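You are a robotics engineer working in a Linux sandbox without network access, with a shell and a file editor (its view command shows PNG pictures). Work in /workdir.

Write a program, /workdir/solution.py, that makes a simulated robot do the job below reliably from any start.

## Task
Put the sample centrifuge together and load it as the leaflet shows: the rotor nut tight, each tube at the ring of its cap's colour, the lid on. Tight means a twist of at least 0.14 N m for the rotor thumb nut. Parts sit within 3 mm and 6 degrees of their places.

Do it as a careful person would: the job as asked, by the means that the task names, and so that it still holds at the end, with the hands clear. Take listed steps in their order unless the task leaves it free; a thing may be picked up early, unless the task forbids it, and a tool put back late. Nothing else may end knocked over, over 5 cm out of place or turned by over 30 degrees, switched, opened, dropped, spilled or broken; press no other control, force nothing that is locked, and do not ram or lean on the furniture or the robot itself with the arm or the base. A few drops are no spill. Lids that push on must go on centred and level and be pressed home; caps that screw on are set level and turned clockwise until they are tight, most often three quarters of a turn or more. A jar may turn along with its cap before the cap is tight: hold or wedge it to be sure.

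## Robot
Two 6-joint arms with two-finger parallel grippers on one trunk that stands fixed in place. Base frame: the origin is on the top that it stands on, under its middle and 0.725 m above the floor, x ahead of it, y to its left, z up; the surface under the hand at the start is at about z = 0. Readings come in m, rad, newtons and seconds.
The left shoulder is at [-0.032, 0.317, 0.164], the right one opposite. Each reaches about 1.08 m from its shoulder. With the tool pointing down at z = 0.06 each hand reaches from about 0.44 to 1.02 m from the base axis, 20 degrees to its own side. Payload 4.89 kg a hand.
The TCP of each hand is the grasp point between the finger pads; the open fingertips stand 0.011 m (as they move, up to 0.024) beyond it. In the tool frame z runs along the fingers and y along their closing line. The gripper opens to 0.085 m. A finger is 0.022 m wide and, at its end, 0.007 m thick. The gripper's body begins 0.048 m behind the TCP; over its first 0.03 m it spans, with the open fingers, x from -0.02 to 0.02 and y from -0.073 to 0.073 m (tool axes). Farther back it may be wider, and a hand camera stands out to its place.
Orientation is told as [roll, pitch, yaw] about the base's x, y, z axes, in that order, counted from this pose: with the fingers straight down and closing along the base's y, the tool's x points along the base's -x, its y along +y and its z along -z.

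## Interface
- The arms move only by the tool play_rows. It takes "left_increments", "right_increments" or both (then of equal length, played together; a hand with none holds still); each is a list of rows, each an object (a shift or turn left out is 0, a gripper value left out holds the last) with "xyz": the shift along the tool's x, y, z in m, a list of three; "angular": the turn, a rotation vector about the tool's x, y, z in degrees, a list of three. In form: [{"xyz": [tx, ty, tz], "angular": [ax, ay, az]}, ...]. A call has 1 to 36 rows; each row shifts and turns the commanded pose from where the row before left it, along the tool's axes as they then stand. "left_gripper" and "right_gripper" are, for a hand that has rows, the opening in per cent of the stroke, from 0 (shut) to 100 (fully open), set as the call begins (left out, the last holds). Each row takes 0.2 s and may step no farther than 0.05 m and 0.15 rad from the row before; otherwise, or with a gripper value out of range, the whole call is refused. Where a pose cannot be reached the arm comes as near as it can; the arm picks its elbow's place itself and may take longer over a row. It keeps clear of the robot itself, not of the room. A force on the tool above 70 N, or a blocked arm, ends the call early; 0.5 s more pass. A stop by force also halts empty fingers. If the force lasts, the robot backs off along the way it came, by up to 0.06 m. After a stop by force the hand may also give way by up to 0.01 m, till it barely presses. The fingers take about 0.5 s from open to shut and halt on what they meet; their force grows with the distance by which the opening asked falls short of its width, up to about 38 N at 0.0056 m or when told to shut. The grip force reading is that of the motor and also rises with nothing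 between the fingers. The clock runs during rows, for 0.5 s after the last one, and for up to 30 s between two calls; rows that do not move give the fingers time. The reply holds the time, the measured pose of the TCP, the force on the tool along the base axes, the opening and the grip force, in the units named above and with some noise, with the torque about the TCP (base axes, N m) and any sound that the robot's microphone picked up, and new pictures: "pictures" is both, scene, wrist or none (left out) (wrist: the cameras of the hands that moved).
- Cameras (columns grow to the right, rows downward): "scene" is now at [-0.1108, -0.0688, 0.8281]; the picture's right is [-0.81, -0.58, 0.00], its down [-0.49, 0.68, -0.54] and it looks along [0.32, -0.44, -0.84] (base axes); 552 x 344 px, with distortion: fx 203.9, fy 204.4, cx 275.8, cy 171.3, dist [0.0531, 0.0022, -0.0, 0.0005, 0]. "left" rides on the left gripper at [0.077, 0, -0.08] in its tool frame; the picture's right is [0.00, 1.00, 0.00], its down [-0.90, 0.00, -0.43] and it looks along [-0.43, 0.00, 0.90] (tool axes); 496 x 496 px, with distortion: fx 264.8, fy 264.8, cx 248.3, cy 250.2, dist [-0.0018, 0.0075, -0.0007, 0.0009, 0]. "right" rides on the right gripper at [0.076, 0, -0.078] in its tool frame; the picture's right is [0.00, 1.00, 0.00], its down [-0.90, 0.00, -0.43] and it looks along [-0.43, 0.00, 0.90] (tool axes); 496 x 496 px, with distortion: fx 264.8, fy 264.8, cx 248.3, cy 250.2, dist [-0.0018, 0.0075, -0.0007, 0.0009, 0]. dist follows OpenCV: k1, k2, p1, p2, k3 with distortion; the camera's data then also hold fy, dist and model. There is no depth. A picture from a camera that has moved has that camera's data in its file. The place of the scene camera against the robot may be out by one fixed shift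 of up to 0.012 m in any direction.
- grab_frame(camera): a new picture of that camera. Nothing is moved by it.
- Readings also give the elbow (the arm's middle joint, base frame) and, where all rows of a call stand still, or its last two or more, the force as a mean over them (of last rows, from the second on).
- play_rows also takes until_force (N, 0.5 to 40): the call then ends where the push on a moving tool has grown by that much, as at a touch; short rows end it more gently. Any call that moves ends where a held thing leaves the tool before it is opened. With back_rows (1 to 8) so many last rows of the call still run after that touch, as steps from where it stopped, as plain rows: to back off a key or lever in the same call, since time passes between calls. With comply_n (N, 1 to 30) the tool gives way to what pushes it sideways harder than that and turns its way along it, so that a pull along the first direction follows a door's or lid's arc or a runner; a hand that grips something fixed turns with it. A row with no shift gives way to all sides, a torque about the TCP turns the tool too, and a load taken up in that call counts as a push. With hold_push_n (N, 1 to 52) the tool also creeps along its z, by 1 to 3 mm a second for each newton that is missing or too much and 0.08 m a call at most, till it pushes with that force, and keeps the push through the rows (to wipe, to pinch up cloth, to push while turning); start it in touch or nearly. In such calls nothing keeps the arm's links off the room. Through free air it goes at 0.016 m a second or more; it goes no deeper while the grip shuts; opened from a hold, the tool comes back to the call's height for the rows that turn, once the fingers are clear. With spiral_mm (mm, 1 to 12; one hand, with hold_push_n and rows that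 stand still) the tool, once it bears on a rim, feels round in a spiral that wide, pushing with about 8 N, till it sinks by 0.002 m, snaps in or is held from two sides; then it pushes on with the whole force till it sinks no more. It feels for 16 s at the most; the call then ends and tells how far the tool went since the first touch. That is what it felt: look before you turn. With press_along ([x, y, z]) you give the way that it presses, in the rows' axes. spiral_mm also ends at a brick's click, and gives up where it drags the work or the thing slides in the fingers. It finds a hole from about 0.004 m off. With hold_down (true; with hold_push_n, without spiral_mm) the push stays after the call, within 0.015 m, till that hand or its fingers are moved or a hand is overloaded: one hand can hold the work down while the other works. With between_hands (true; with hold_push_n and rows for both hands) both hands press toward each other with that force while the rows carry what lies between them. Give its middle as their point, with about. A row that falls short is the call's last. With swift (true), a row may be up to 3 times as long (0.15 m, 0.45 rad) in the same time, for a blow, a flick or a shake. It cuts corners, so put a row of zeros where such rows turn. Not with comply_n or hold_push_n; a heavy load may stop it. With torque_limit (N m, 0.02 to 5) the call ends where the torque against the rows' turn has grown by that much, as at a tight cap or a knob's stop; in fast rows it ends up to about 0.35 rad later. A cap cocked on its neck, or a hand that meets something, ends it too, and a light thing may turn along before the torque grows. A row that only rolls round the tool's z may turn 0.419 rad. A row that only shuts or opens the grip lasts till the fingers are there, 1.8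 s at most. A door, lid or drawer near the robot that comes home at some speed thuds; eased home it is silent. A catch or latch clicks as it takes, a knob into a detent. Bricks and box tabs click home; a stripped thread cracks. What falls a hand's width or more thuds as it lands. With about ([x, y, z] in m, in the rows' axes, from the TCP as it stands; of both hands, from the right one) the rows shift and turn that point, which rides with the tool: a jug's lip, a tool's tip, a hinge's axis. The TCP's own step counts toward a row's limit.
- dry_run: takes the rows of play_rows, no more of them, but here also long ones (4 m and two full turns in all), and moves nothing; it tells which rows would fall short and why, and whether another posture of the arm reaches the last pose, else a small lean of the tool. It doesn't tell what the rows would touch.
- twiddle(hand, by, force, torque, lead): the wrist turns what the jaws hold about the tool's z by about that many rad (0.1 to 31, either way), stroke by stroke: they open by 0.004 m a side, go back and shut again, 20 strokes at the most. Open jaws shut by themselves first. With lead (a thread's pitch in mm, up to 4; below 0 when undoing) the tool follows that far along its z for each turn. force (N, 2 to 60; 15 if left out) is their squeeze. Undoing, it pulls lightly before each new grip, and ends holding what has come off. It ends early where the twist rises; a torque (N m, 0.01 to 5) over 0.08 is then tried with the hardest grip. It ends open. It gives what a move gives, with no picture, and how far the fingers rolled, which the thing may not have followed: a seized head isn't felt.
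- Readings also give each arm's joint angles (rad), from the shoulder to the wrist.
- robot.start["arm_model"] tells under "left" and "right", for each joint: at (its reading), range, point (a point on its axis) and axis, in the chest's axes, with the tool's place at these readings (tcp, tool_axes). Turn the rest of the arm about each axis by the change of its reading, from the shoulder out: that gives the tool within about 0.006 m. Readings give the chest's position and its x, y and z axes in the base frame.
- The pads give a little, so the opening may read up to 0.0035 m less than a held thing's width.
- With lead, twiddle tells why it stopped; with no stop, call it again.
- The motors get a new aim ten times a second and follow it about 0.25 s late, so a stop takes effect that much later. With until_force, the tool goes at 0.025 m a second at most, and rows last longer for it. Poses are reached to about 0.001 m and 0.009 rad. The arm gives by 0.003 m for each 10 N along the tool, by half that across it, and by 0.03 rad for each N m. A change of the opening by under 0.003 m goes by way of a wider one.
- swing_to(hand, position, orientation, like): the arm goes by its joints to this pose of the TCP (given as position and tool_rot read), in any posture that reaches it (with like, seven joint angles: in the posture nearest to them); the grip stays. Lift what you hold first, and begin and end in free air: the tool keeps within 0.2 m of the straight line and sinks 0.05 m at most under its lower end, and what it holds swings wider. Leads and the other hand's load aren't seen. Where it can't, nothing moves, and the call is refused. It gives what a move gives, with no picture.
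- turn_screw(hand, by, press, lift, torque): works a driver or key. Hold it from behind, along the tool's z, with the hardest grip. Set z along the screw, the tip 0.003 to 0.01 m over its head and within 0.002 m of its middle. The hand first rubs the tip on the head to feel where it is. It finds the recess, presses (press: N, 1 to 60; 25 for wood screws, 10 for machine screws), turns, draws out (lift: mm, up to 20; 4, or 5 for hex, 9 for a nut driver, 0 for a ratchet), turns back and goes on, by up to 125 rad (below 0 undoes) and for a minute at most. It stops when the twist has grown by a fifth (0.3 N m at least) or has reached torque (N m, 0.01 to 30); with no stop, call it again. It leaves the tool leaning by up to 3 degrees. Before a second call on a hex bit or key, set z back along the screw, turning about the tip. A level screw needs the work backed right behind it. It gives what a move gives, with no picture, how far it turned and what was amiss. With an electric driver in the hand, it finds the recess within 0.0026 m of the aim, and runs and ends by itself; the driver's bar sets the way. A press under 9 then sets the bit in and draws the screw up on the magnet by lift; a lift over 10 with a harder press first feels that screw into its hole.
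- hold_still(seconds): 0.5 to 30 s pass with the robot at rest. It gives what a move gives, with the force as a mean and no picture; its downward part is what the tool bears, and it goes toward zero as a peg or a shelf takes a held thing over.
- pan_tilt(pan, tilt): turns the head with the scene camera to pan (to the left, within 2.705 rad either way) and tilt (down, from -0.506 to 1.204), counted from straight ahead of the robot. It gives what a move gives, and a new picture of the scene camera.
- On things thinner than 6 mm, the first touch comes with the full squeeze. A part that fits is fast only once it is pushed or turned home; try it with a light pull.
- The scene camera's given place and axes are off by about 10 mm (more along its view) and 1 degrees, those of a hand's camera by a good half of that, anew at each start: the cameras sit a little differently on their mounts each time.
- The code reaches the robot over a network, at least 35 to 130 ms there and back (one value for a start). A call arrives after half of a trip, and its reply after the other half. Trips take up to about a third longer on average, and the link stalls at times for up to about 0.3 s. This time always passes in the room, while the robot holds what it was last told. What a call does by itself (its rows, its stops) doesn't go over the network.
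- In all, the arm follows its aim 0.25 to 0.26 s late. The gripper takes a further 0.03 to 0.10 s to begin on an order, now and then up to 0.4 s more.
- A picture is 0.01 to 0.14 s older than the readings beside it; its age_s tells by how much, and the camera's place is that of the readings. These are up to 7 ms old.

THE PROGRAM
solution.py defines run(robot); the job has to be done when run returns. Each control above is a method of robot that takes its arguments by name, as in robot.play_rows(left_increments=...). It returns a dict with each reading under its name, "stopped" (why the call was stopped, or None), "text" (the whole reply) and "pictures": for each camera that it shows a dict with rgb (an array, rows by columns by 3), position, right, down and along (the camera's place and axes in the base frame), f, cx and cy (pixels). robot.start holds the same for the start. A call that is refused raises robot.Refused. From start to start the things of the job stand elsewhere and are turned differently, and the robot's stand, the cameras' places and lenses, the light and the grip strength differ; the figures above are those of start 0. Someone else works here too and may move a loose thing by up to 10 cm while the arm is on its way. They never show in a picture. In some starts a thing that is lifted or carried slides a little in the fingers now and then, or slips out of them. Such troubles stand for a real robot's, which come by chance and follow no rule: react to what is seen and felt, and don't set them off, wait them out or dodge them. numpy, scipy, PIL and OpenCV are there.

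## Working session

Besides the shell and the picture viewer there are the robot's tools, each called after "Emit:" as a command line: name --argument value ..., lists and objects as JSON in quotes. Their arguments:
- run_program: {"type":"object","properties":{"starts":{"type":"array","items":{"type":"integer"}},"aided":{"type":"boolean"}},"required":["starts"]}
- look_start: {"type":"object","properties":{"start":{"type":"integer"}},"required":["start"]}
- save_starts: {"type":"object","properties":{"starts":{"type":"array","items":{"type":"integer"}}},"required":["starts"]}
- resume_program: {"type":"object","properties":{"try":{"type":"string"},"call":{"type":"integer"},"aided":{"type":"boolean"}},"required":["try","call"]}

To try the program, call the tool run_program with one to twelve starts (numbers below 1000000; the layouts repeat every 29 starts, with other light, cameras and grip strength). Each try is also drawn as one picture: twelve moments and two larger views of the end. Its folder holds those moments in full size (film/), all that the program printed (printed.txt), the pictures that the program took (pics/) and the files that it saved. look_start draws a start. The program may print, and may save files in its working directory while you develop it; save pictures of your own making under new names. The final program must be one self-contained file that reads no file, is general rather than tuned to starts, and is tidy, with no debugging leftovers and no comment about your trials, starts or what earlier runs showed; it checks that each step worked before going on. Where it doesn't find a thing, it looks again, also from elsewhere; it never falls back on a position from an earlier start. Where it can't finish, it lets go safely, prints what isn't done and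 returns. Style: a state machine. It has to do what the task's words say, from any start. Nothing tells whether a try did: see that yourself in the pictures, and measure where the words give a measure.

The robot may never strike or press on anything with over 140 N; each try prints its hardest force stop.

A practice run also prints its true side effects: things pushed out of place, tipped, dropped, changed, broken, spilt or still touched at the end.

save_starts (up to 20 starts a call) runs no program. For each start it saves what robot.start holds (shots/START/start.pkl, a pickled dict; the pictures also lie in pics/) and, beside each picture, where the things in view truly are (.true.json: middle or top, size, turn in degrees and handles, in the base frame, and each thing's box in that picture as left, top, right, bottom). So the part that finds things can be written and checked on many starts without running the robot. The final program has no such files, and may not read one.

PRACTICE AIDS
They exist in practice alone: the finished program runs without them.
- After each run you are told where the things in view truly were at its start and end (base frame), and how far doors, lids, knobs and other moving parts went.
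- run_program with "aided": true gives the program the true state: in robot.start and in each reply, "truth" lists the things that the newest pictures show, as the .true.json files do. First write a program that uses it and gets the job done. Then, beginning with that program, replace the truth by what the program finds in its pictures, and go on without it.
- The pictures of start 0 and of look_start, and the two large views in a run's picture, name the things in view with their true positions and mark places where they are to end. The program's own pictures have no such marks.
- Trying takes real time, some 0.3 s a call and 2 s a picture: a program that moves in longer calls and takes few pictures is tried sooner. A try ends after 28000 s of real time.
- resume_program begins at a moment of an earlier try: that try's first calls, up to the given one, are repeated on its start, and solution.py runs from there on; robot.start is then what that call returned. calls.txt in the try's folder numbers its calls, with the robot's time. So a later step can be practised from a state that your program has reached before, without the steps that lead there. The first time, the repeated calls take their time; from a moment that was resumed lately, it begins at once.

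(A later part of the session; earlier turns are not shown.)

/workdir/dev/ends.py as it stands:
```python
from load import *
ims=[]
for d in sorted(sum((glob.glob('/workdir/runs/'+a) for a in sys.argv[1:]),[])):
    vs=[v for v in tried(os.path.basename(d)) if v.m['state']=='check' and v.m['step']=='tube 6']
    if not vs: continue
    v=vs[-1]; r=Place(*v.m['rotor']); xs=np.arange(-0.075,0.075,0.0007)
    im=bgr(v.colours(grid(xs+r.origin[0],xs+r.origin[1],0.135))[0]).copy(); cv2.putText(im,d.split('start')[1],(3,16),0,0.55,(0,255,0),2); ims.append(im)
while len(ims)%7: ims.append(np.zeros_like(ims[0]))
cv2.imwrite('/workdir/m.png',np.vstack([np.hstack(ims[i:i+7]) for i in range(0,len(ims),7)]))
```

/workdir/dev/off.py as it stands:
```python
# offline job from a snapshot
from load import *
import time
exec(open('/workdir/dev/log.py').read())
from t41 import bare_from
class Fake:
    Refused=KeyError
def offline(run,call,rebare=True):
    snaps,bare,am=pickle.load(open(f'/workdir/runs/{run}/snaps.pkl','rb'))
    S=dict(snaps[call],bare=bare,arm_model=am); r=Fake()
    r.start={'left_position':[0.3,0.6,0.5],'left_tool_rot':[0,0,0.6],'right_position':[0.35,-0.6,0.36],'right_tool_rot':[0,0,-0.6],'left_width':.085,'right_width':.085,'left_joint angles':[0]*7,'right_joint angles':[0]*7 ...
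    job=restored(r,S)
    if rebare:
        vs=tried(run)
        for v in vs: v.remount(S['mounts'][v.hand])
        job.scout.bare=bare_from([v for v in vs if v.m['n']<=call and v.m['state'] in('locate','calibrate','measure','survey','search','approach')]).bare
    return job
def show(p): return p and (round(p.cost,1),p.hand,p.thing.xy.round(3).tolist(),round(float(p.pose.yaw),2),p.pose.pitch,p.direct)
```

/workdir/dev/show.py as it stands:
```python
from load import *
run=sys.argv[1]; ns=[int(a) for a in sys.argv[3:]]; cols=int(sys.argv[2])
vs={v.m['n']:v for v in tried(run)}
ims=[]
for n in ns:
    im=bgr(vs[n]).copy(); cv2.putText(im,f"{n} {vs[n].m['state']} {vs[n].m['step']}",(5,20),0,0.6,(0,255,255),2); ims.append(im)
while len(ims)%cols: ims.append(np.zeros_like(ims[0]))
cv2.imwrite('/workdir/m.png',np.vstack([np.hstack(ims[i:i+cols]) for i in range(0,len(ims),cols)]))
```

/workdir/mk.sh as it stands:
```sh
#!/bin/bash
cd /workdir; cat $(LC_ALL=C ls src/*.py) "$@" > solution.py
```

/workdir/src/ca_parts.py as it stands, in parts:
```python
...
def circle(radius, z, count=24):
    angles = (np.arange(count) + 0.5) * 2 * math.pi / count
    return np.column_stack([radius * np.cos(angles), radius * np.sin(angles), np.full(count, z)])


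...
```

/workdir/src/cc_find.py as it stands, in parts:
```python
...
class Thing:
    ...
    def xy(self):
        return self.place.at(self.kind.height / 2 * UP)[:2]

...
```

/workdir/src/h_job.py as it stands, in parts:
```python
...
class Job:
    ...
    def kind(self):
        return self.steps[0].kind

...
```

```bash
cd /workdir; grep -v '^    #' runs/059_start244/log.txt | cut -c1-130 | grep -v 'in_hand\|home' | head -130
```

```text
BEGIN [bucket 1] #0 t=0 cpu=1
CHOOSE [bucket 1] #0 t=0 cpu=1
  SHOVE left Pose(p=array([ 0.4649, -0.1285,  0.0755]), yaw=-1.4915926535897934, pitch=-0.0) -0.02
  TESTRAKE 0.0 0.019207536132573946
RAKE [bucket 1] #16 t=482 cpu=5
SEARCH [bucket 1] #37 t=530 cpu=8
  cands [(0.4853, 0.0492, np.False_, 0.1)]
CHOOSE [bucket 1] #51 t=585 cpu=38
INSPECT [bucket 1] #51 t=585 cpu=38
  cands []
CHOOSE [bucket 1] #57 t=603 cpu=38
SEARCH [bucket 1] #57 t=603 cpu=38
  cands [(0.4441, -0.0677, 1.62, 0.5)]
CHOOSE [bucket 1] #68 t=651 cpu=66
INSPECT [bucket 1] #68 t=651 cpu=66
  cands [(0.4439, -0.0679, 1.63, 1.0)]
CHOOSE [bucket 1] #74 t=673 cpu=67
  plan 21.92 right [ 0.4439 -0.0679]  0.06 0.52 False 
APPROACH [bucket 1] #74 t=673 cpu=68
  spot ([0.4459, -0.099, 0.0108], [0.1, 0.3, 0.0], np.float64(0.74))
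GRIP [bucket 1] #76 t=676 cpu=72
SET_DOWN [bucket 1] #80 t=688 cpu=72
CHOOSE [bucket 1] #88 t=702 cpu=72
  plan 9.55 left [0.3647 0.1483]  -1.03 -0.35 False 
APPROACH [bucket 1] #88 t=702 cpu=74
  spot ([0.3789, 0.1205, 0.0108], [-1.9, -0.9, 0.0], np.float64(0.84))
GRIP [bucket 1] #92 t=710 cpu=78
SET_DOWN [bucket 1] #96 t=721 cpu=78
CHOOSE [bucket 1] #102 t=738 cpu=78
  plan 1.27 right [0.3208 0.12  ]  0.72 0.0 True 
APPROACH [bucket 1] #102 t=738 cpu=78
  spot ([0.3208, 0.1199, 0.0], [-0.0, -0.1, 0.0], np.float64(0.91))
GRIP [bucket 1] #106 t=745 cpu=79
CARRY [bucket 1] #110 t=753 cpu=79
FIT [bucket 1] #112 t=756 cpu=79
CHECK [bucket 1] #118 t=770 cpu=79
CHOOSE [bucket 2] #119 t=771 cpu=79
  SHOVE left Pose(p=array([ 0.4616, -0.2285,  0.0755]), yaw=1.4415926535897934, pitch=-0.0) -0.02
  TESTRAKE 0.0 0.036824278830646345
RAKE [bucket 2] #137 t=819 cpu=83
  TESTRAKE 0.2 0.018602195538474673
RAKE [bucket 2] #163 t=876 cpu=87
  SHOVE left Pose(p=array([ 0.4617, -0.3009,  0.0305]), yaw=3.041664899215467, pitch=0.0) 0.0008555177542921184
SEARCH [bucket 2] #193 t=946 cpu=90
  cands [(0.2751, -0.1886, np.False_, 0.08)]
CHOOSE [bucket 2] #209 t=999 cpu=118
INSPECT [bucket 2] #209 t=999 cpu=118
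  cands []
CHOOSE [bucket 2] #215 t=1016 cpu=118
SEARCH [bucket 2] #215 t=1016 cpu=118
  cands [(0.4008, -0.297, -1.54, 1.2)]
CHOOSE [bucket 2] #227 t=1058 cpu=134
  plan 23.32 right [ 0.4008 -0.297 ]  0.03 0.35 False 
APPROACH [bucket 2] #227 t=1058 cpu=135
  spot ([0.4019, -0.2654, 0.0108], [2.0, 0.1, 0.0], np.float64(0.76))
GRIP [bucket 2] #229 t=1070 cpu=138
SET_DOWN [bucket 2] #233 t=1081 cpu=138
CHOOSE [bucket 2] #239 t=1092 cpu=139
  plan 10.76 right [ 0.4744 -0.3064]  2.09 -0.35 False 
APPROACH [bucket 2] #239 t=1092 cpu=141
  spot ([0.461, -0.2779, 0.0108], [2.1, 1.1, 0.0], np.float64(0.79))
GRIP [bucket 2] #241 t=1098 cpu=145
SET_DOWN [bucket 2] #245 t=1109 cpu=145
CHOOSE [bucket 2] #251 t=1124 cpu=145
  plan 1.45 right [ 0.4605 -0.3425]  -0.07 0.0 True 
APPROACH [bucket 2] #251 t=1124 cpu=145
  spot ([0.4603, -0.3427, 0.0], [-0.1, -0.2, 0.0], np.float64(0.94))
GRIP [bucket 2] #253 t=1129 cpu=146
CARRY [bucket 2] #257 t=1138 cpu=146
FIT [bucket 2] #261 t=1147 cpu=146
CHECK [bucket 2] #266 t=1159 cpu=146
CHOOSE [bucket 3] #267 t=1160 cpu=146
  SHOVE left Pose(p=array([0.5137, 0.0616, 0.0755]), yaw=-0.4915926535897933, pitch=-0.0) -0.02
  SHOVE left Pose(p=array([0.4502, 0.0567, 0.0305]), yaw=-2.05880083384321, pitch=-0.0) -0.008965533309143618
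SEARCH [bucket 3] #283 t=1202 cpu=149
  cands [(0.4817, 0.1138, 2.67, 1.19)]
CHOOSE [bucket 3] #291 t=1227 cpu=160
  plan 18.64 right [0.4817 0.1138]  1.1 -0.17 False 
APPROACH [bucket 3] #291 t=1227 cpu=161
  spot ([0.5101, 0.1004, 0.0108], [0.4, 0.9, 0.0], np.float64(0.77))
GRIP [bucket 3] #295 t=1239 cpu=163
SET_DOWN [bucket 3] #299 t=1248 cpu=163
CHOOSE [bucket 3] #307 t=1261 cpu=164
  plan 9.66 left [0.3648 0.146 ]  -1.06 -0.35 False 
APPROACH [bucket 3] #307 t=1261 cpu=165
  spot ([0.3784, 0.1181, 0.0108], [-1.8, -0.5, 0.0], np.float64(0.78))
GRIP [bucket 3] #311 t=1268 cpu=168
SET_DOWN [bucket 3] #315 t=1278 cpu=168
CHOOSE [bucket 3] #321 t=1294 cpu=168
  plan 1.23 left [0.3228 0.1221]  -0.59 0.0 True 
APPROACH [bucket 3] #321 t=1294 cpu=168
  spot ([0.322, 0.1226, 0.0], [-0.8, 0.5, 0.0], np.float64(0.91))
GRIP [bucket 3] #325 t=1300 cpu=168
CARRY [bucket 3] #329 t=1309 cpu=169
FIT [bucket 3] #333 t=1314 cpu=169
CHECK [bucket 3] #340 t=1328 cpu=169
FINISH [] #341 t=1329 cpu=169
END 343 1330.9
```

```bash
cd /workdir; ./mk.sh dev/log.py; df -h . | tail -1; du -sh runs
```

```text
/dev/vda        252G  2.4G   79G   3% /
699M	runs
```

Emit:
run_program --starts '[249,250,251,252,253,254,255]'

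```text
start 249: the program ran to its end; ended at 889 s after 341 calls; force stops 0; side effects: none; picture: runs/060_start249/film.png
truly, at the start (base frame, m): rotor middle [0.055, 0.151, 0.013], turned 6.0 degrees; clamp washer middle [0.24, 0.208, 0.005], turned -50.0 degrees; steel bucket middle [0.421, 0.02, 0.032], turned 31.0 degrees; red capped tube middle [0.28, -0.274, 0.056], turned -90.0 degrees; steel bucket middle [0.103, -0.099, 0.032], turned -110.0 degrees; blue capped tube middle [0.281, -0.151, 0.056], turned -90.0 degrees; steel bucket middle [0.388, -0.272, 0.032], turned 51.0 degrees; yellow capped tube middle [0.281, -0.192, 0.056], turned -90.0 degrees; steel bucket middle [0.393, -0.13, 0.032], turned 118.0 degrees; red capped tube middle [0.28, -0.356, 0.056], turned -90.0 degrees; steel bucket middle [0.145, -0.029, 0.032], turned 164.0 degrees; blue capped tube middle [0.281, -0.233, 0.056], turned -90.0 degrees; steel bucket middle [0.103, -0.154, 0.032], turned 68.0 degrees; yellow capped tube middle [0.28, -0.315, 0.056], turned -90.0 degrees; dome lid middle [0.462, 0.248, 0.05], turned -85.0 degrees; rotor thumb nut middle [0.3, 0.374, 0.008], turned 65.0 degrees
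truly, at the end (base frame, m): rotor middle [0.28, 0.01, 0.116], turned 86.0 degrees; clamp washer middle [0.28, 0.01, 0.134], turned -65.0 degrees; steel bucket middle [0.26, 0.052, 0.09], turned -17.0 degrees; red capped tube middle [0.327, 0.006, 0.112], turned -9.0 degrees; steel bucket middle [0.306, 0.048, 0.09], turned -58.0 degrees; blue capped tube middle [0.254, -0.028, 0.112], turned -160.0 degrees; steel bucket middle [0.233, 0.013, 0.09], turned -142.0 degrees; yellow capped tube middle [0.301, -0.034, 0.112], turned -73.0 degrees; steel bucket middle [0.327, 0.006, 0.09], turned 137.0 degrees; red capped tube middle [0.233, 0.013, 0.112], turned 165.0 degrees; steel bucket middle [0.301, -0.033, 0.09], turned 68.0 degrees; blue capped tube middle [0.306, 0.048, 0.112], turned 29.0 degrees; steel bucket middle [0.254, -0.029, 0.09], turned 18.0 degrees; yellow capped tube middle [0.26, 0.052, 0.112], turned 33.0 degrees; dome lid middle [0.281, 0.01, 0.145], turned -122.0 degrees; rotor thumb nut middle [0.28, 0.01, 0.146], turned -16.0 degrees
Done: the centrifuge is loaded and shut.
calls 341 time 889.0 pics 68 cpu 63 MB 534

start 250: the program ran to its end; ended at 916 s after 340 calls; force stops 0; side effects: none; picture: runs/060_start250/film.png
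truly, at the start (base frame, m): rotor middle [0.276, 0.231, 0.013], turned -87.0 degrees; clamp washer middle [0.371, 0.338, 0.005], turned -113.0 degrees; steel bucket middle [0.463, -0.053, 0.032], turned -98.0 degrees; red capped tube middle [0.365, -0.26, 0.056], turned -90.0 degrees; steel bucket middle [0.471, 0.018, 0.032], turned -105.0 degrees; blue capped tube middle [0.365, -0.137, 0.056], turned -90.0 degrees; steel bucket middle [0.181, -0.258, 0.032], turned -46.0 degrees; yellow capped tube middle [0.365, -0.178, 0.056], turned -90.0 degrees; steel bucket middle [0.489, -0.194, 0.032], turned -91.0 degrees; red capped tube middle [0.365, -0.342, 0.056], turned -90.0 degrees; steel bucket middle [0.31, -0.274, 0.032], turned 115.0 degrees; blue capped tube middle [0.365, -0.219, 0.056], turned -90.0 degrees; steel bucket middle [0.103, -0.048, 0.032], turned 124.0 degrees; yellow capped tube middle [0.365, -0.301, 0.056], turned -90.0 degrees; dome lid middle [0.514, 0.272, 0.05], turned -10.0 degrees; rotor thumb nut middle [0.302, 0.337, 0.008], turned 121.0 degrees
truly, at the end (base frame, m): rotor middle [0.33, 0.01, 0.116], turned -90.0 degrees; clamp washer middle [0.33, 0.009, 0.134], turned -156.0 degrees; steel bucket middle [0.353, -0.032, 0.09], turned 11.0 degrees; red capped tube middle [0.376, 0.009, 0.112], turned -178.0 degrees; steel bucket middle [0.306, -0.032, 0.09], turned -83.0 degrees; blue capped tube middle [0.306, -0.033, 0.112], turned -178.0 degrees; steel bucket middle [0.307, 0.05, 0.09], turned 142.0 degrees; yellow capped tube middle [0.353, -0.033, 0.112], turned -67.0 degrees; steel bucket middle [0.283, 0.009, 0.09], turned 74.0 degrees; red capped tube middle [0.284, 0.009, 0.112], turned 179.0 degrees; steel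 bucket middle [0.376, 0.01, 0.09], turned 113.0 degrees; blue capped tube middle [0.353, 0.049, 0.112], turned -49.0 degrees; steel bucket middle [0.353, 0.05, 0.09], turned -15.0 degrees; yellow capped tube middle [0.307, 0.05, 0.112], turned 40.0 degrees; dome lid middle [0.329, 0.009, 0.145], turned -52.0 degrees; rotor thumb nut middle [0.33, 0.01, 0.146], turned 64.0 degrees
Done: the centrifuge is loaded and shut.
calls 340 time 915.6 pics 69 cpu 58 MB 361

start 251: the program ran to its end; ended at 892 s after 334 calls; force stops 0; side effects: none; picture: runs/060_start251/film.png
truly, at the start (base frame, m): rotor middle [0.243, 0.212, 0.013], turned -67.0 degrees; clamp washer middle [0.09, 0.269, 0.005], turned -99.0 degrees; steel bucket middle [0.081, 0.039, 0.032], turned 40.0 degrees; red capped tube middle [0.315, -0.26, 0.056], turned -90.0 degrees; steel bucket middle [0.255, -0.218, 0.032], turned -157.0 degrees; blue capped tube middle [0.315, -0.137, 0.056], turned -90.0 degrees; steel bucket middle [0.099, -0.144, 0.032], turned -52.0 degrees; yellow capped tube middle [0.315, -0.178, 0.056], turned -90.0 degrees; steel bucket middle [0.401, -0.269, 0.032], turned 137.0 degrees; red capped tube middle [0.315, -0.342, 0.056], turned -90.0 degrees; steel bucket middle [0.134, -0.024, 0.032], turned -81.0 degrees; blue capped tube middle [0.315, -0.219, 0.056], turned -90.0 degrees; steel bucket middle [0.4, -0.16, 0.032], turned 119.0 degrees; yellow capped tube middle [0.315, -0.301, 0.056], turned -90.0 degrees; dome lid middle [0.474, 0.261, 0.05], turned -86.0 degrees; rotor thumb nut middle [0.251, 0.34, 0.008], turned -179.0 degrees
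truly, at the end (base frame, m): rotor middle [0.28, 0.01, 0.116], turned -90.0 degrees; clamp washer middle [0.28, 0.01, 0.134], turned 174.0 degrees; steel bucket middle [0.257, -0.031, 0.09], turned -146.0 degrees; red capped tube middle [0.234, 0.01, 0.112], turned -2.0 degrees; steel bucket middle [0.303, -0.031, 0.09], turned 142.0 degrees; blue capped tube middle [0.302, 0.049, 0.112], turned -3.0 degrees; steel bucket middle [0.303, 0.05, 0.09], turned 78.0 degrees; yellow capped tube middle [0.302, -0.03, 0.112], turned -70.0 degrees; steel bucket middle [0.233, 0.01, 0.09], turned -54.0 degrees; red capped tube middle [0.326, 0.009, 0.112], turned -2.0 degrees; steel bucket middle [0.257, 0.05, 0.09], turned -31.0 degrees; blue capped tube middle [0.257, -0.031, 0.112], turned -158.0 degrees; steel bucket middle [0.326, 0.01, 0.09], turned 97.0 degrees; yellow capped tube middle [0.257, 0.05, 0.112], turned 35.0 degrees; dome lid middle [0.281, 0.01, 0.145], turned -125.0 degrees; rotor thumb nut middle [0.28, 0.01, 0.146], turned 137.0 degrees
Done: the centrifuge is loaded and shut.
calls 334 time 892.5 pics 69 cpu 57 MB 358

start 252: the program ran to its end; ended at 908 s after 344 calls; force stops 0; side effects: none; picture: runs/060_start252/film.png
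truly, at the start (base frame, m): rotor middle [0.302, -0.288, 0.013], turned -85.0 degrees; clamp washer middle [0.513, -0.431, 0.005], turned 141.0 degrees; red capped tube middle [0.365, -0.848, 0.056], turned -86.0 degrees; steel bucket middle [0.196, -0.752, 0.032], turned 29.0 degrees; blue capped tube middle [0.356, -0.725, 0.056], turned -86.0 degrees; steel bucket middle [0.149, -0.907, 0.032], turned 87.0 degrees; yellow capped tube middle [0.359, -0.766, 0.056], turned -86.0 degrees; steel bucket middle [0.216, -0.993, 0.032], turned -136.0 degrees; red capped tube middle [0.371, -0.929, 0.056], turned -86.0 degrees; steel bucket middle [0.128, -0.602, 0.032], turned 31.0 degrees; blue capped tube middle [0.362, -0.807, 0.056], turned -86.0 degrees; steel bucket middle [0.538, -0.953, 0.032], turned -173.0 degrees; yellow capped tube middle [0.368, -0.889, 0.056], turned -86.0 degrees; dome lid middle [0.52, -0.288, 0.05], turned 179.0 degrees; rotor thumb nut middle [0.371, -0.158, 0.008], turned -106.0 degrees; rice jar middle [0.68, -0.06, 0.048], turned -104.0 degrees
truly, at the end (base frame, m): rotor middle [0.33, -0.54, 0.116], turned -90.0 degrees; clamp washer middle [0.33, -0.54, 0.134], turned 129.0 degrees; steel bucket middle [0.353, -0.499, 0.09], turned -155.0 degrees; red capped tube middle [0.284, -0.54, 0.112], turned 178.0 degrees; steel bucket middle [0.306, -0.499, 0.09], turned -149.0 degrees; blue capped tube middle [0.353, -0.499, 0.112], turned 35.0 degrees; steel bucket middle [0.283, -0.54, 0.09], turned 0.0 degrees; yellow capped tube middle [0.354, -0.581, 0.112], turned -67.0 degrees; steel bucket middle [0.377, -0.54, 0.09], turned -45.0 degrees; red capped tube middle [0.378, -0.539, 0.112], turned 2.0 degrees; steel bucket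 middle [0.306, -0.581, 0.09], turned -47.0 degrees; blue capped tube middle [0.306, -0.582, 0.112], turned -139.0 degrees; steel bucket middle [0.354, -0.581, 0.09], turned -94.0 degrees; yellow capped tube middle [0.306, -0.499, 0.112], turned 86.0 degrees; dome lid middle [0.33, -0.54, 0.145], turned 133.0 degrees; rotor thumb nut middle [0.33, -0.54, 0.146], turned -171.0 degrees
grip: the nut was not between the fingers
#100 moved nut [-62. -21.   0.]
grip: the fingers met something on their way to the bucket
grip: the fingers met something on their way to the bucket
Done: the centrifuge is loaded and shut.
calls 344 time 908.1 pics 76 cpu 53 MB 359

start 253: the program ran to its end; ended at 886 s after 339 calls; force stops 0; side effects: none; picture: runs/060_start253/film.png
truly, at the start (base frame, m): rotor middle [0.264, 0.1, 0.013], turned -85.0 degrees; clamp washer middle [0.124, 0.194, 0.005], turned 55.0 degrees; steel bucket middle [0.471, -0.366, 0.032], turned 2.0 degrees; red capped tube middle [0.365, -0.41, 0.056], turned -90.0 degrees; blue capped tube middle [0.365, -0.287, 0.056], turned -90.0 degrees; steel bucket middle [0.204, -0.273, 0.032], turned 163.0 degrees; yellow capped tube middle [0.365, -0.328, 0.056], turned -90.0 degrees; steel bucket middle [0.182, -0.566, 0.032], turned 33.0 degrees; red capped tube middle [0.365, -0.492, 0.056], turned -90.0 degrees; steel bucket middle [0.451, -0.488, 0.032], turned -69.0 degrees; blue capped tube middle [0.365, -0.369, 0.056], turned -90.0 degrees; steel bucket middle [0.424, -0.275, 0.032], turned 1.0 degrees; yellow capped tube middle [0.365, -0.451, 0.056], turned -90.0 degrees; dome lid middle [0.517, 0.09, 0.05], turned -79.0 degrees; rotor thumb nut middle [0.341, 0.252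, 0.008], turned 170.0 degrees; tube holder middle [0.365, -0.39, 0.021], turned -90.0 degrees
truly, at the end (base frame, m): rotor middle [0.33, -0.14, 0.116], turned -89.0 degrees; clamp washer middle [0.33, -0.14, 0.134], turned 12.0 degrees; steel bucket middle [0.282, -0.141, 0.09], turned -170.0 degrees; red capped tube middle [0.376, -0.139, 0.112], turned -9.0 degrees; steel bucket middle [0.353, -0.1, 0.09], turned 133.0 degrees; blue capped tube middle [0.353, -0.1, 0.112], turned -22.0 degrees; steel bucket middle [0.354, -0.18, 0.09], turned 178.0 degrees; yellow capped tube middle [0.353, -0.179, 0.112], turned -61.0 degrees; steel bucket middle [0.308, -0.182, 0.09], turned -46.0 degrees; red capped tube middle [0.282, -0.141, 0.112], turned 179.0 degrees; steel bucket middle [0.377, -0.139, 0.09], turned -33.0 degrees; blue capped tube middle [0.308, -0.182, 0.112], turned 171.0 degrees; steel bucket middle [0.306, -0.099, 0.09], turned 146.0 degrees; yellow capped tube middle [0.306, -0.099, 0.112], turned 68.0 degrees; dome lid middle [0.33, -0.141, 0.145], turned -103.0 degrees; rotor thumb nut middle [0.33, -0.14, 0.146], turned 135.0 degrees
#98 slid nut [ 0.   0.1 -3.8] -0.003 0.91
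approach: the right arm would fall short
approach: the right arm would fall short
approach: the right arm would fall short
approach: the right arm would fall short
Done: the centrifuge is loaded and shut.
calls 339 time 885.8 pics 69 cpu 55 MB 356

start 254: the program ran to its end; ended at 869 s after 327 calls; force stops 0; side effects: none; picture: runs/060_start254/film.png
truly, at the start (base frame, m): rotor middle [0.283, -0.224, 0.013], turned 163.0 degrees; steel bucket middle [0.133, -0.885, 0.032], turned -177.0 degrees; red capped tube middle [0.337, -0.75, 0.056], turned -97.0 degrees; steel bucket middle [0.159, -0.601, 0.032], turned -164.0 degrees; blue capped tube middle [0.351, -0.628, 0.056], turned -97.0 degrees; steel bucket middle [0.486, -0.537, 0.032], turned -64.0 degrees; yellow capped tube middle [0.346, -0.669, 0.056], turned -97.0 degrees; steel bucket middle [0.41, -0.659, 0.032], turned -170.0 degrees; red capped tube middle [0.327, -0.831, 0.056], turned -97.0 degrees; steel bucket middle [0.444, -0.608, 0.032], turned -22.0 degrees; blue capped tube middle [0.341, -0.709, 0.056], turned -97.0 degrees; steel bucket middle [0.098, -0.779, 0.032], turned 69.0 degrees; yellow capped tube middle [0.332, -0.791, 0.056], turned -97.0 degrees; dome lid middle [0.527, -0.123, 0.05], turned 174.0 degrees; rotor thumb nut middle [0.296, -0.098, 0.008], turned 86.0 degrees; tube holder middle [0.339, -0.73, 0.021], turned -97.0 degrees
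truly, at the end (base frame, m): rotor middle [0.33, -0.44, 0.116], turned 89.0 degrees; clamp washer middle [0.33, -0.44, 0.134], turned -161.0 degrees; steel bucket middle [0.307, -0.48, 0.09], turned 80.0 degrees; red capped tube middle [0.377, -0.44, 0.112], turned -3.0 degrees; steel bucket middle [0.353, -0.481, 0.09], turned 155.0 degrees; blue capped tube middle [0.353, -0.4, 0.112], turned 13.0 degrees; steel bucket middle [0.284, -0.439, 0.09], turned -56.0 degrees; yellow capped tube middle [0.353, -0.48, 0.112], turned -57.0 degrees; steel bucket middle [0.307, -0.399, 0.09], turned -24.0 degrees; red capped tube middle [0.284, -0.439, 0.112], turned -30.0 degrees; steel bucket middle [0.377, -0.44, 0.09], turned 65.0 degrees; blue capped tube middle [0.307, -0.48, 0.112], turned -157.0 degrees; steel bucket middle [0.354, -0.4, 0.09], turned 120.0 degrees; yellow capped tube middle [0.308, -0.4, 0.112], turned 92.0 degrees; dome lid middle [0.331, -0.439, 0.145], turned 127.0 degrees; rotor thumb nut middle [0.33, -0.44, 0.146], turned 48.0 degrees
#79 slid washer [-2.   0.   3.7] 0.178 0.85
Done: the centrifuge is loaded and shut.
calls 327 time 869.0 pics 72 cpu 50 MB 535

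start 255: the program ran to its end; ended at 916 s after 325 calls; force stops 0; side effects: none; picture: runs/060_start255/film.png
truly, at the start (base frame, m): rotor middle [0.267, -0.272, 0.013], turned -94.0 degrees; clamp washer middle [0.286, -0.115, 0.005], turned 35.0 degrees; steel bucket middle [0.427, -0.724, 0.032], turned -115.0 degrees; blue capped tube middle [0.334, -0.681, 0.056], turned -86.0 degrees; yellow capped tube middle [0.337, -0.722, 0.056], turned -86.0 degrees; blue capped tube middle [0.34, -0.763, 0.056], turned -86.0 degrees; dome lid middle [0.488, -0.32, 0.05], turned -101.0 degrees; rotor thumb nut middle [0.498, -0.151, 0.008], turned 134.0 degrees; centrifuge base middle [0.33, -0.54, 0.077], turned -90.0 degrees; teal filter middle [0.385, 0.004, 0.009], turned -90.0 degrees; centrifuge leaflet middle [0.611, -0.659, 0.133], turned -93.0 degrees; purple filter middle [0.325, -0.052, 0.009], turned -90.0 degrees; white filter middle [0.325, 0.004, 0.009], turned -90.0 degrees; orange filter middle [0.385, 0.06, 0.009], turned -90.0 degrees; blue filter middle [0.265, -0.052, 0.009], turned -90.0 degrees; yellow filter middle [0.325, 0.06, 0.009], turned -90.0 degrees
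truly, at the end (base frame, m): rotor middle [0.33, -0.54, 0.116], turned -93.0 degrees; clamp washer middle [0.33, -0.54, 0.134], turned -19.0 degrees; steel bucket middle [0.283, -0.538, 0.09], turned 117.0 degrees; red capped tube middle [0.283, -0.539, 0.112], turned 174.0 degrees; steel bucket middle [0.355, -0.5, 0.09], turned 159.0 degrees; blue capped tube middle [0.354, -0.5, 0.112], turned 15.0 degrees; steel bucket middle [0.309, -0.498, 0.09], turned -12.0 degrees; yellow capped tube middle [0.352, -0.582, 0.112], turned -71.0 degrees; steel bucket middle [0.352, -0.582, 0.09], turned -131.0 degrees; red capped tube middle [0.376, -0.542, 0.112], turned -15.0 degrees; steel bucket middle [0.376, -0.542, 0.09], turned 176.0 degrees; blue capped tube middle [0.305, -0.579, 0.112], turned -143.0 degrees; steel bucket middle [0.305, -0.579, 0.09], turned -152.0 degrees; yellow capped tube middle [0.308, -0.498, 0.112], turned 103.0 degrees; dome lid middle [0.331, -0.54, 0.145], turned -145.0 degrees; rotor thumb nut middle [0.33, -0.54, 0.146], turned 88.0 degrees
Done: the centrifuge is loaded and shut.
calls 325 time 916.0 pics 70 cpu 147 MB 336
```

```bash
cd /workdir; cp -r src dev/src_060; grep -v '^    #' runs/060_start252/log.txt | grep -B6 -A3 'met something' | cut -c1-150 | head -50; grep -B4 'met something' runs/060_start252/log.txt | cut -c1-330; grep -v '^    #' runs/060_start255/log.txt | grep 'cpu=' | awk '{split($NF,a,"="); if (a[2]-p>8) print prev, "->", a[2]; p=a[2]; prev=$0}'; cd dev; python3 ends.py '060_*'
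```

```text
  home True bucket d [ 0.2 -0.1  0. ] z 0.058 match 1.00 shown 1.00
CHOOSE [bucket 4] #179 t=560 cpu=43
  plan 1.49 right [ 0.5372 -0.9531]  -0.84 0.0 True 
APPROACH [bucket 4] #179 t=560 cpu=43
  spot ([0.5377, -0.9524, 0.0], [0.5, 0.7, 0.0], np.float64(0.89))
GRIP [bucket 4] #181 t=566 cpu=44
  TROUBLE the fingers met something on their way to the bucket
RECOVER [bucket 4] #183 t=570 cpu=44
CHOOSE [bucket 4] #184 t=572 cpu=44
  plan 2.57 right [ 0.5377 -0.9524]  -0.05 0.0 True 
APPROACH [bucket 4] #184 t=572 cpu=44
  spot ([0.5377, -0.9525, 0.0], [0.0, -0.1, 0.0], np.float64(0.92))
GRIP [bucket 4] #186 t=574 cpu=44
  TROUBLE the fingers met something on their way to the bucket
RECOVER [bucket 4] #189 t=580 cpu=44
CHOOSE [bucket 4] #190 t=582 cpu=44
  plan 3.61 right [ 0.5377 -0.9525]  -2.41 0.0 True 
  spot ([0.5377, -0.9524, 0.0], [0.5, 0.7, 0.0], np.float64(0.89))
GRIP [bucket 4] #181 t=566 cpu=44
    #182 r 14 {'until_force': 5} p[ 0.5365 -0.955   0.1104] r[ 0.005  0.    -0.838] w0.048 F[0.3, -0.2, -0.2] e[-2.3 -5.7 29.9] stopped in row 8 (right hand): the force on the tool changed by as much as was asked; the commanded pose now lies on the row's line, as far along as the tool got
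    #183 r 2  p[ 0.5381 -0.9529  0.1426] r[-0.005 -0.002 -0.846] w0.048 F[0.2, 0.1, 0.3] e[ 0.4 -0.5  0.1] 
  TROUBLE the fingers met something on their way to the bucket
--
GRIP [bucket 4] #186 t=574 cpu=44
    #187 r 14 {'until_force': 5} p[ 0.5383 -0.9535  0.0796] r[ 0.002  0.002 -0.06 ] w0.048 F[-0.9, -0.7, 0.3] e[ 0.9 -0.3  0.1] 
    #188 r 3 {'until_force': 5} p[ 0.5381 -0.9532  0.0792] r[ 0.     0.002 -0.061] w0.048 F[0.2, -0.4, 0.4] e[ 1.1 -0.9  6.8] stopped in row 2 (right hand): the force on the tool changed by as much as was asked; the commanded pose now lies on the row's line, as far along as the tool got
    #189 r 3  p[ 0.5362 -0.9527  0.1428] r[-0.002  0.002 -0.052] w0.048 F[0.7, -1.0, -0.3] e[-1.5 -0.2  0.3] 
  TROUBLE the fingers met something on their way to the bucket
CALIBRATE [rotor] #4 t=12 cpu=2 -> 92
SURVEY [rotor] #47 t=154 cpu=95 -> 125
```

View /workdir/m.png

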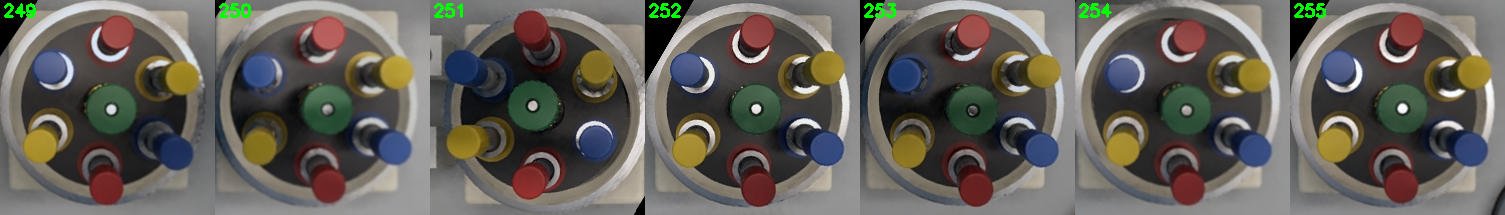

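```bash
cd /workdir/dev; python3 show.py 060_start252 3 181 186 192; grep -A3 '^SURVEY' ../runs/060_start252/log.txt | tail -1 | cut -c1-200; grep 'walls off' ../runs/060_start252/log.txt; grep -A12 'GRIP \[bucket 4\] #19' ../runs/060_start252/log.txt | cut -c1-220
```

```text
    #45 r 6  p[ 0.32   -0.5704  0.3607] r[-0.007  0.    -0.519] w0.0854 F[0.7, -0.4, 0.4] e[ 0.2 -0.4  0.7] 
  walls off 0.005 -0.003
  walls off 0.008 0.004
  walls off 0.008 -0.000
GRIP [bucket 4] #192 t=587 cpu=45
    #193 r 14 {'until_force': 5} p[ 0.5385 -0.9534  0.0806] r[ 0.003  0.004 -2.408] w0.048 F[-0.4, -0.3, 0.9] e[ 0.8 -0.4  1.1] 
    #194 r 3 {'until_force': 5} p[ 0.5373 -0.953   0.073 ] r[ 0.003  0.005 -2.407] w0.048 F[-0.9, -0.6, 1.2] e[ 0.3 -0.6  1.4] 
    #195 r 4 {'right_gripper': 0.0} p[ 0.5376 -0.9532  0.0734] r[-0.002  0.    -2.41 ] w0.0267 F[-0.3, 0.3, 2.1] e[ 0.6 -0.8  1.8] 
    #196 r 6  p[ 0.5387 -0.9525  0.1443] r[-0.002 -0.001 -2.41 ] w0.0267 F[-0.3, 0.1, -0.3] e[1.  0.3 1.8] 
CARRY [bucket 4] #196 t=595 cpu=45
    #198 r 18  p[ 0.352  -0.5807  0.262 ] r[-0.002  0.007 -1.047] w0.0267 F[0.9, -0.3, -1.3] e[-2.2  1.  -1.4] 
  in_hand bucket d [ 0.2 -0.2 -0.1] turn [0.005 0.004 0.   ] match 0.75
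FIT [bucket 4] #198 t=599 cpu=45
    #199 r 14 {'until_force': 6} p[ 0.3547 -0.5818  0.1982] r[ 0.002  0.    -1.047] w0.0267 F[-0.7, -0.4, -0.9] e[-0.1 -0.6 -2.1] 
    #200 r 2 {'until_force': 6} p[ 0.3547 -0.5809  0.1945] r[ 0.     0.    -1.047] w0.0267 F[-0.2, 0.5, -0.4] e[-0.  -0.1 -1.8] 
    #201 r 22 {'until_force': 7} p[ 0.3539 -0.5808  0.1349] r[ 0.     0.    -1.047] w0.0267 F[-0.8, -0.2, 1.4] e[-0.8  0.  -1.1] 
    #202 r 3 {'right_gripper': 47.05882352941176} p[ 0.354  -0.5806  0.1336] r[ 0.     0.    -1.047] w0.0403 F[0.3, -0.7, -0.7] e[-0.7  0.2 -2.4] 
```

View /workdir/m.png

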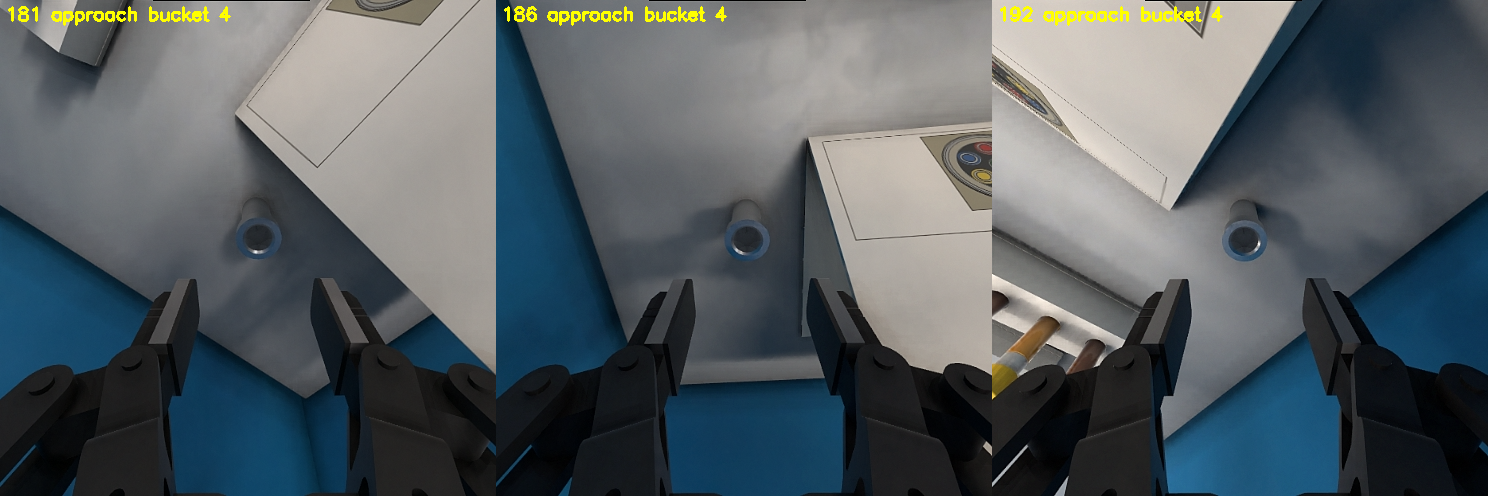

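View /workdir/runs/060_start252/film.png

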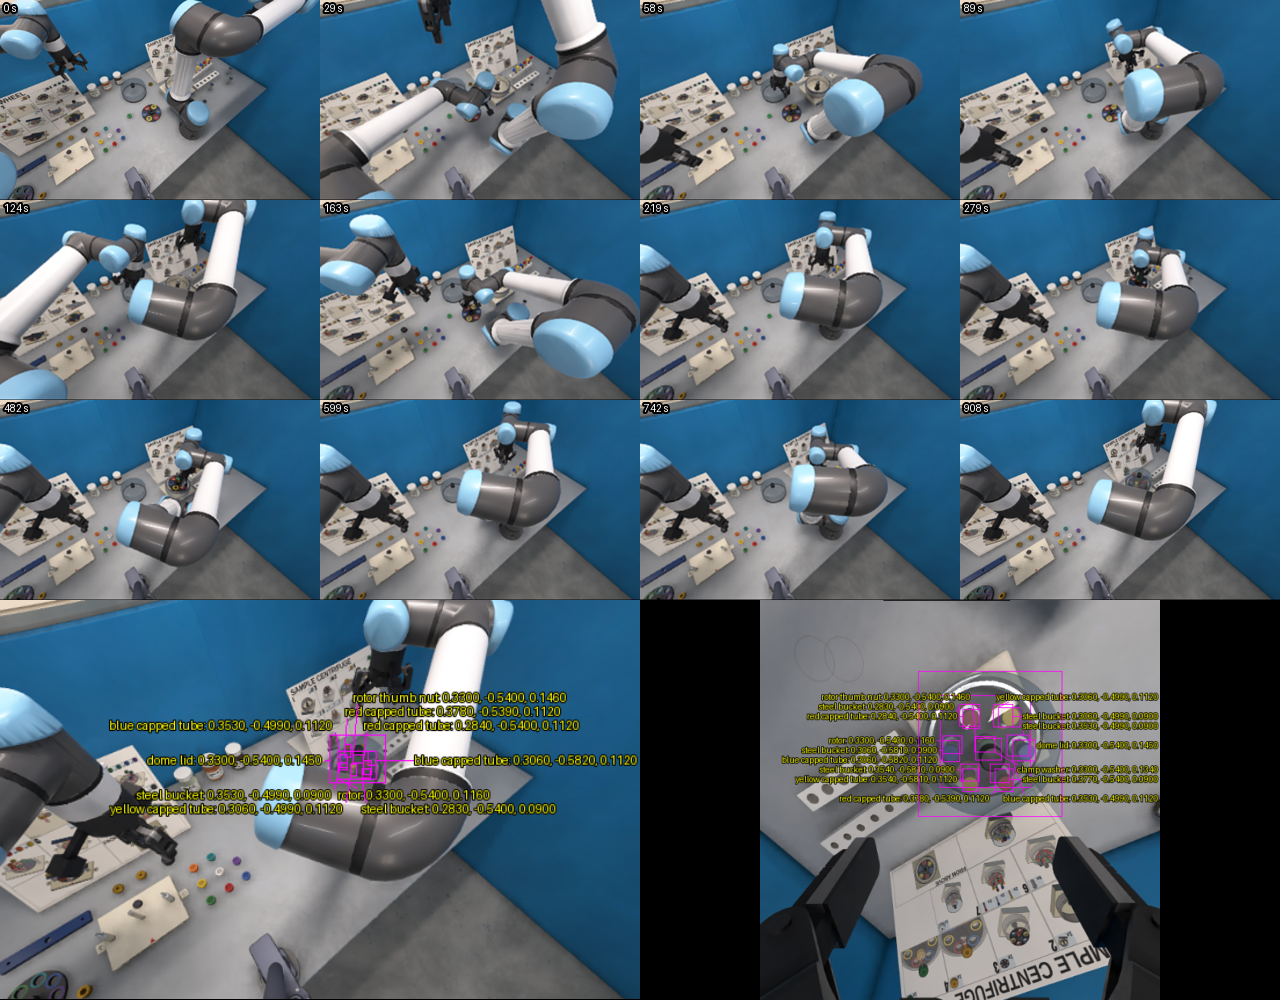

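```bash
cd /workdir; grep -c 'met something' runs/04[3-9]*/printed.txt runs/05[0-5]*/printed.txt runs/06*/printed.txt | grep -v ':0'; cat runs/049*/printed.txt runs/05[0-4]*/printed.txt runs/06*/printed.txt | grep -v '^#\|^calls\|^Done' | sort | uniq -c | sort -rn | head -20; cd dev; cat > t90.py <<'EOF'
from off import *
job=offline('060_start252',179); sc=job.scout
img=np.clip(sc.bare*6000,0,255).astype(np.uint8); img=cv2.cvtColor(img,cv2.COLOR_GRAY2BGR); img=cv2.resize(img,None,fx=2,fy=2,interpolation=cv2.INTER_NEAREST)
for t in job.room.things: cv2.circle(img,(int((t.xy[1]+1.2)/0.0015),int((t.xy[0]+0.06)/0.0015)),int(t.kind.radius/0.0015),(0,0,255),1)
cv2.imwrite('/workdir/m.png',img)
print(job.room.back,job.room.nooks)
EOF
python3 t90.py | cut -c1-300; sed -n '/^class Arm/,/def azimuth/p' ../src/b_arm.py
```

```text
runs/043_start123/printed.txt:13
runs/045_start206/printed.txt:1
runs/045_start207/printed.txt:1
runs/053_start235/printed.txt:1
runs/054_start243/printed.txt:9
runs/054_start244/printed.txt:1
runs/055_start244/printed.txt:12
runs/060_start252/printed.txt:2
     11 approach: the right arm would fall short
      9 grip: the fingers met something on their way to the tube
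      4 grip: the rotor was not between the fingers
      4 grip: the fingers met something on their way to the bucket
      4 grip: the bucket did not come up
      2 grip: the nut was not between the fingers
      2 grip: the lid was not between the fingers
      2 carry: the right arm did not arrive: stopped in row 7 (right hand): the held thing left the tool; the commanded pose is now the measured one
      1 grip: the washer did not come up
      1 grip: the tube did not come up
      1 carry: the right arm did not arrive: stopped in row 8 (right hand): the held thing left the tool; the commanded pose is now the measured one
      1 carry: the left arm did not arrive: stopped in row 8 (left hand): the held thing left the tool; the commanded pose is now the measured one
      1 Not done: tube 6, lid
      1 Not done: bucket 6, tube 1, tube 2, tube 3, tube 4, tube 5, tube 6, lid
0.7480000000000003 [(np.float64(0.383133263050473), np.float64(-0.2884301541420832)), (np.float64(0.5442036020174027), np.float64(-0.430985348365321)), (np.float64(0.4013475498582451), np.float64(-0.15740997187592418)), (np.float64(0.2251304637384574), np.float64(-0.7518504980369382)), (np.float64(0
class Arm:
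    """Inverse kinematics of one arm in its elbow-up posture. The two arms mirror each other."""
    SHOULDER_Z, UPPER, FORE, OFFSET, WRIST, TOOL = 0.164, 0.425, 0.392, 0.134, 0.1, 0.242
    HAND = np.array([[0, 0, -0.115, 0.042], [0, 0, -0.155, 0.042], [0, 0, -0.2, 0.042],
                     [0.082, 0, -0.097, 0.027], [0.055, 0, -0.12, 0.018], [-0.04, 0, -0.095, 0.021],
                     [0, 0, -0.07, 0.024], [0, 0.04, -0.068, 0.023], [0, -0.04, -0.068, 0.023]])

    def __init__(self, name, model):
        self.side = 1.0 if name == "right" else -1.0
        self.foot = point(model["point"][0], 0.0)
        self.column = chain(self.foot + 0.005 * UP, self.foot + 0.18 * UP, 0.075, 6)

    def azimuth(self, pose):
```

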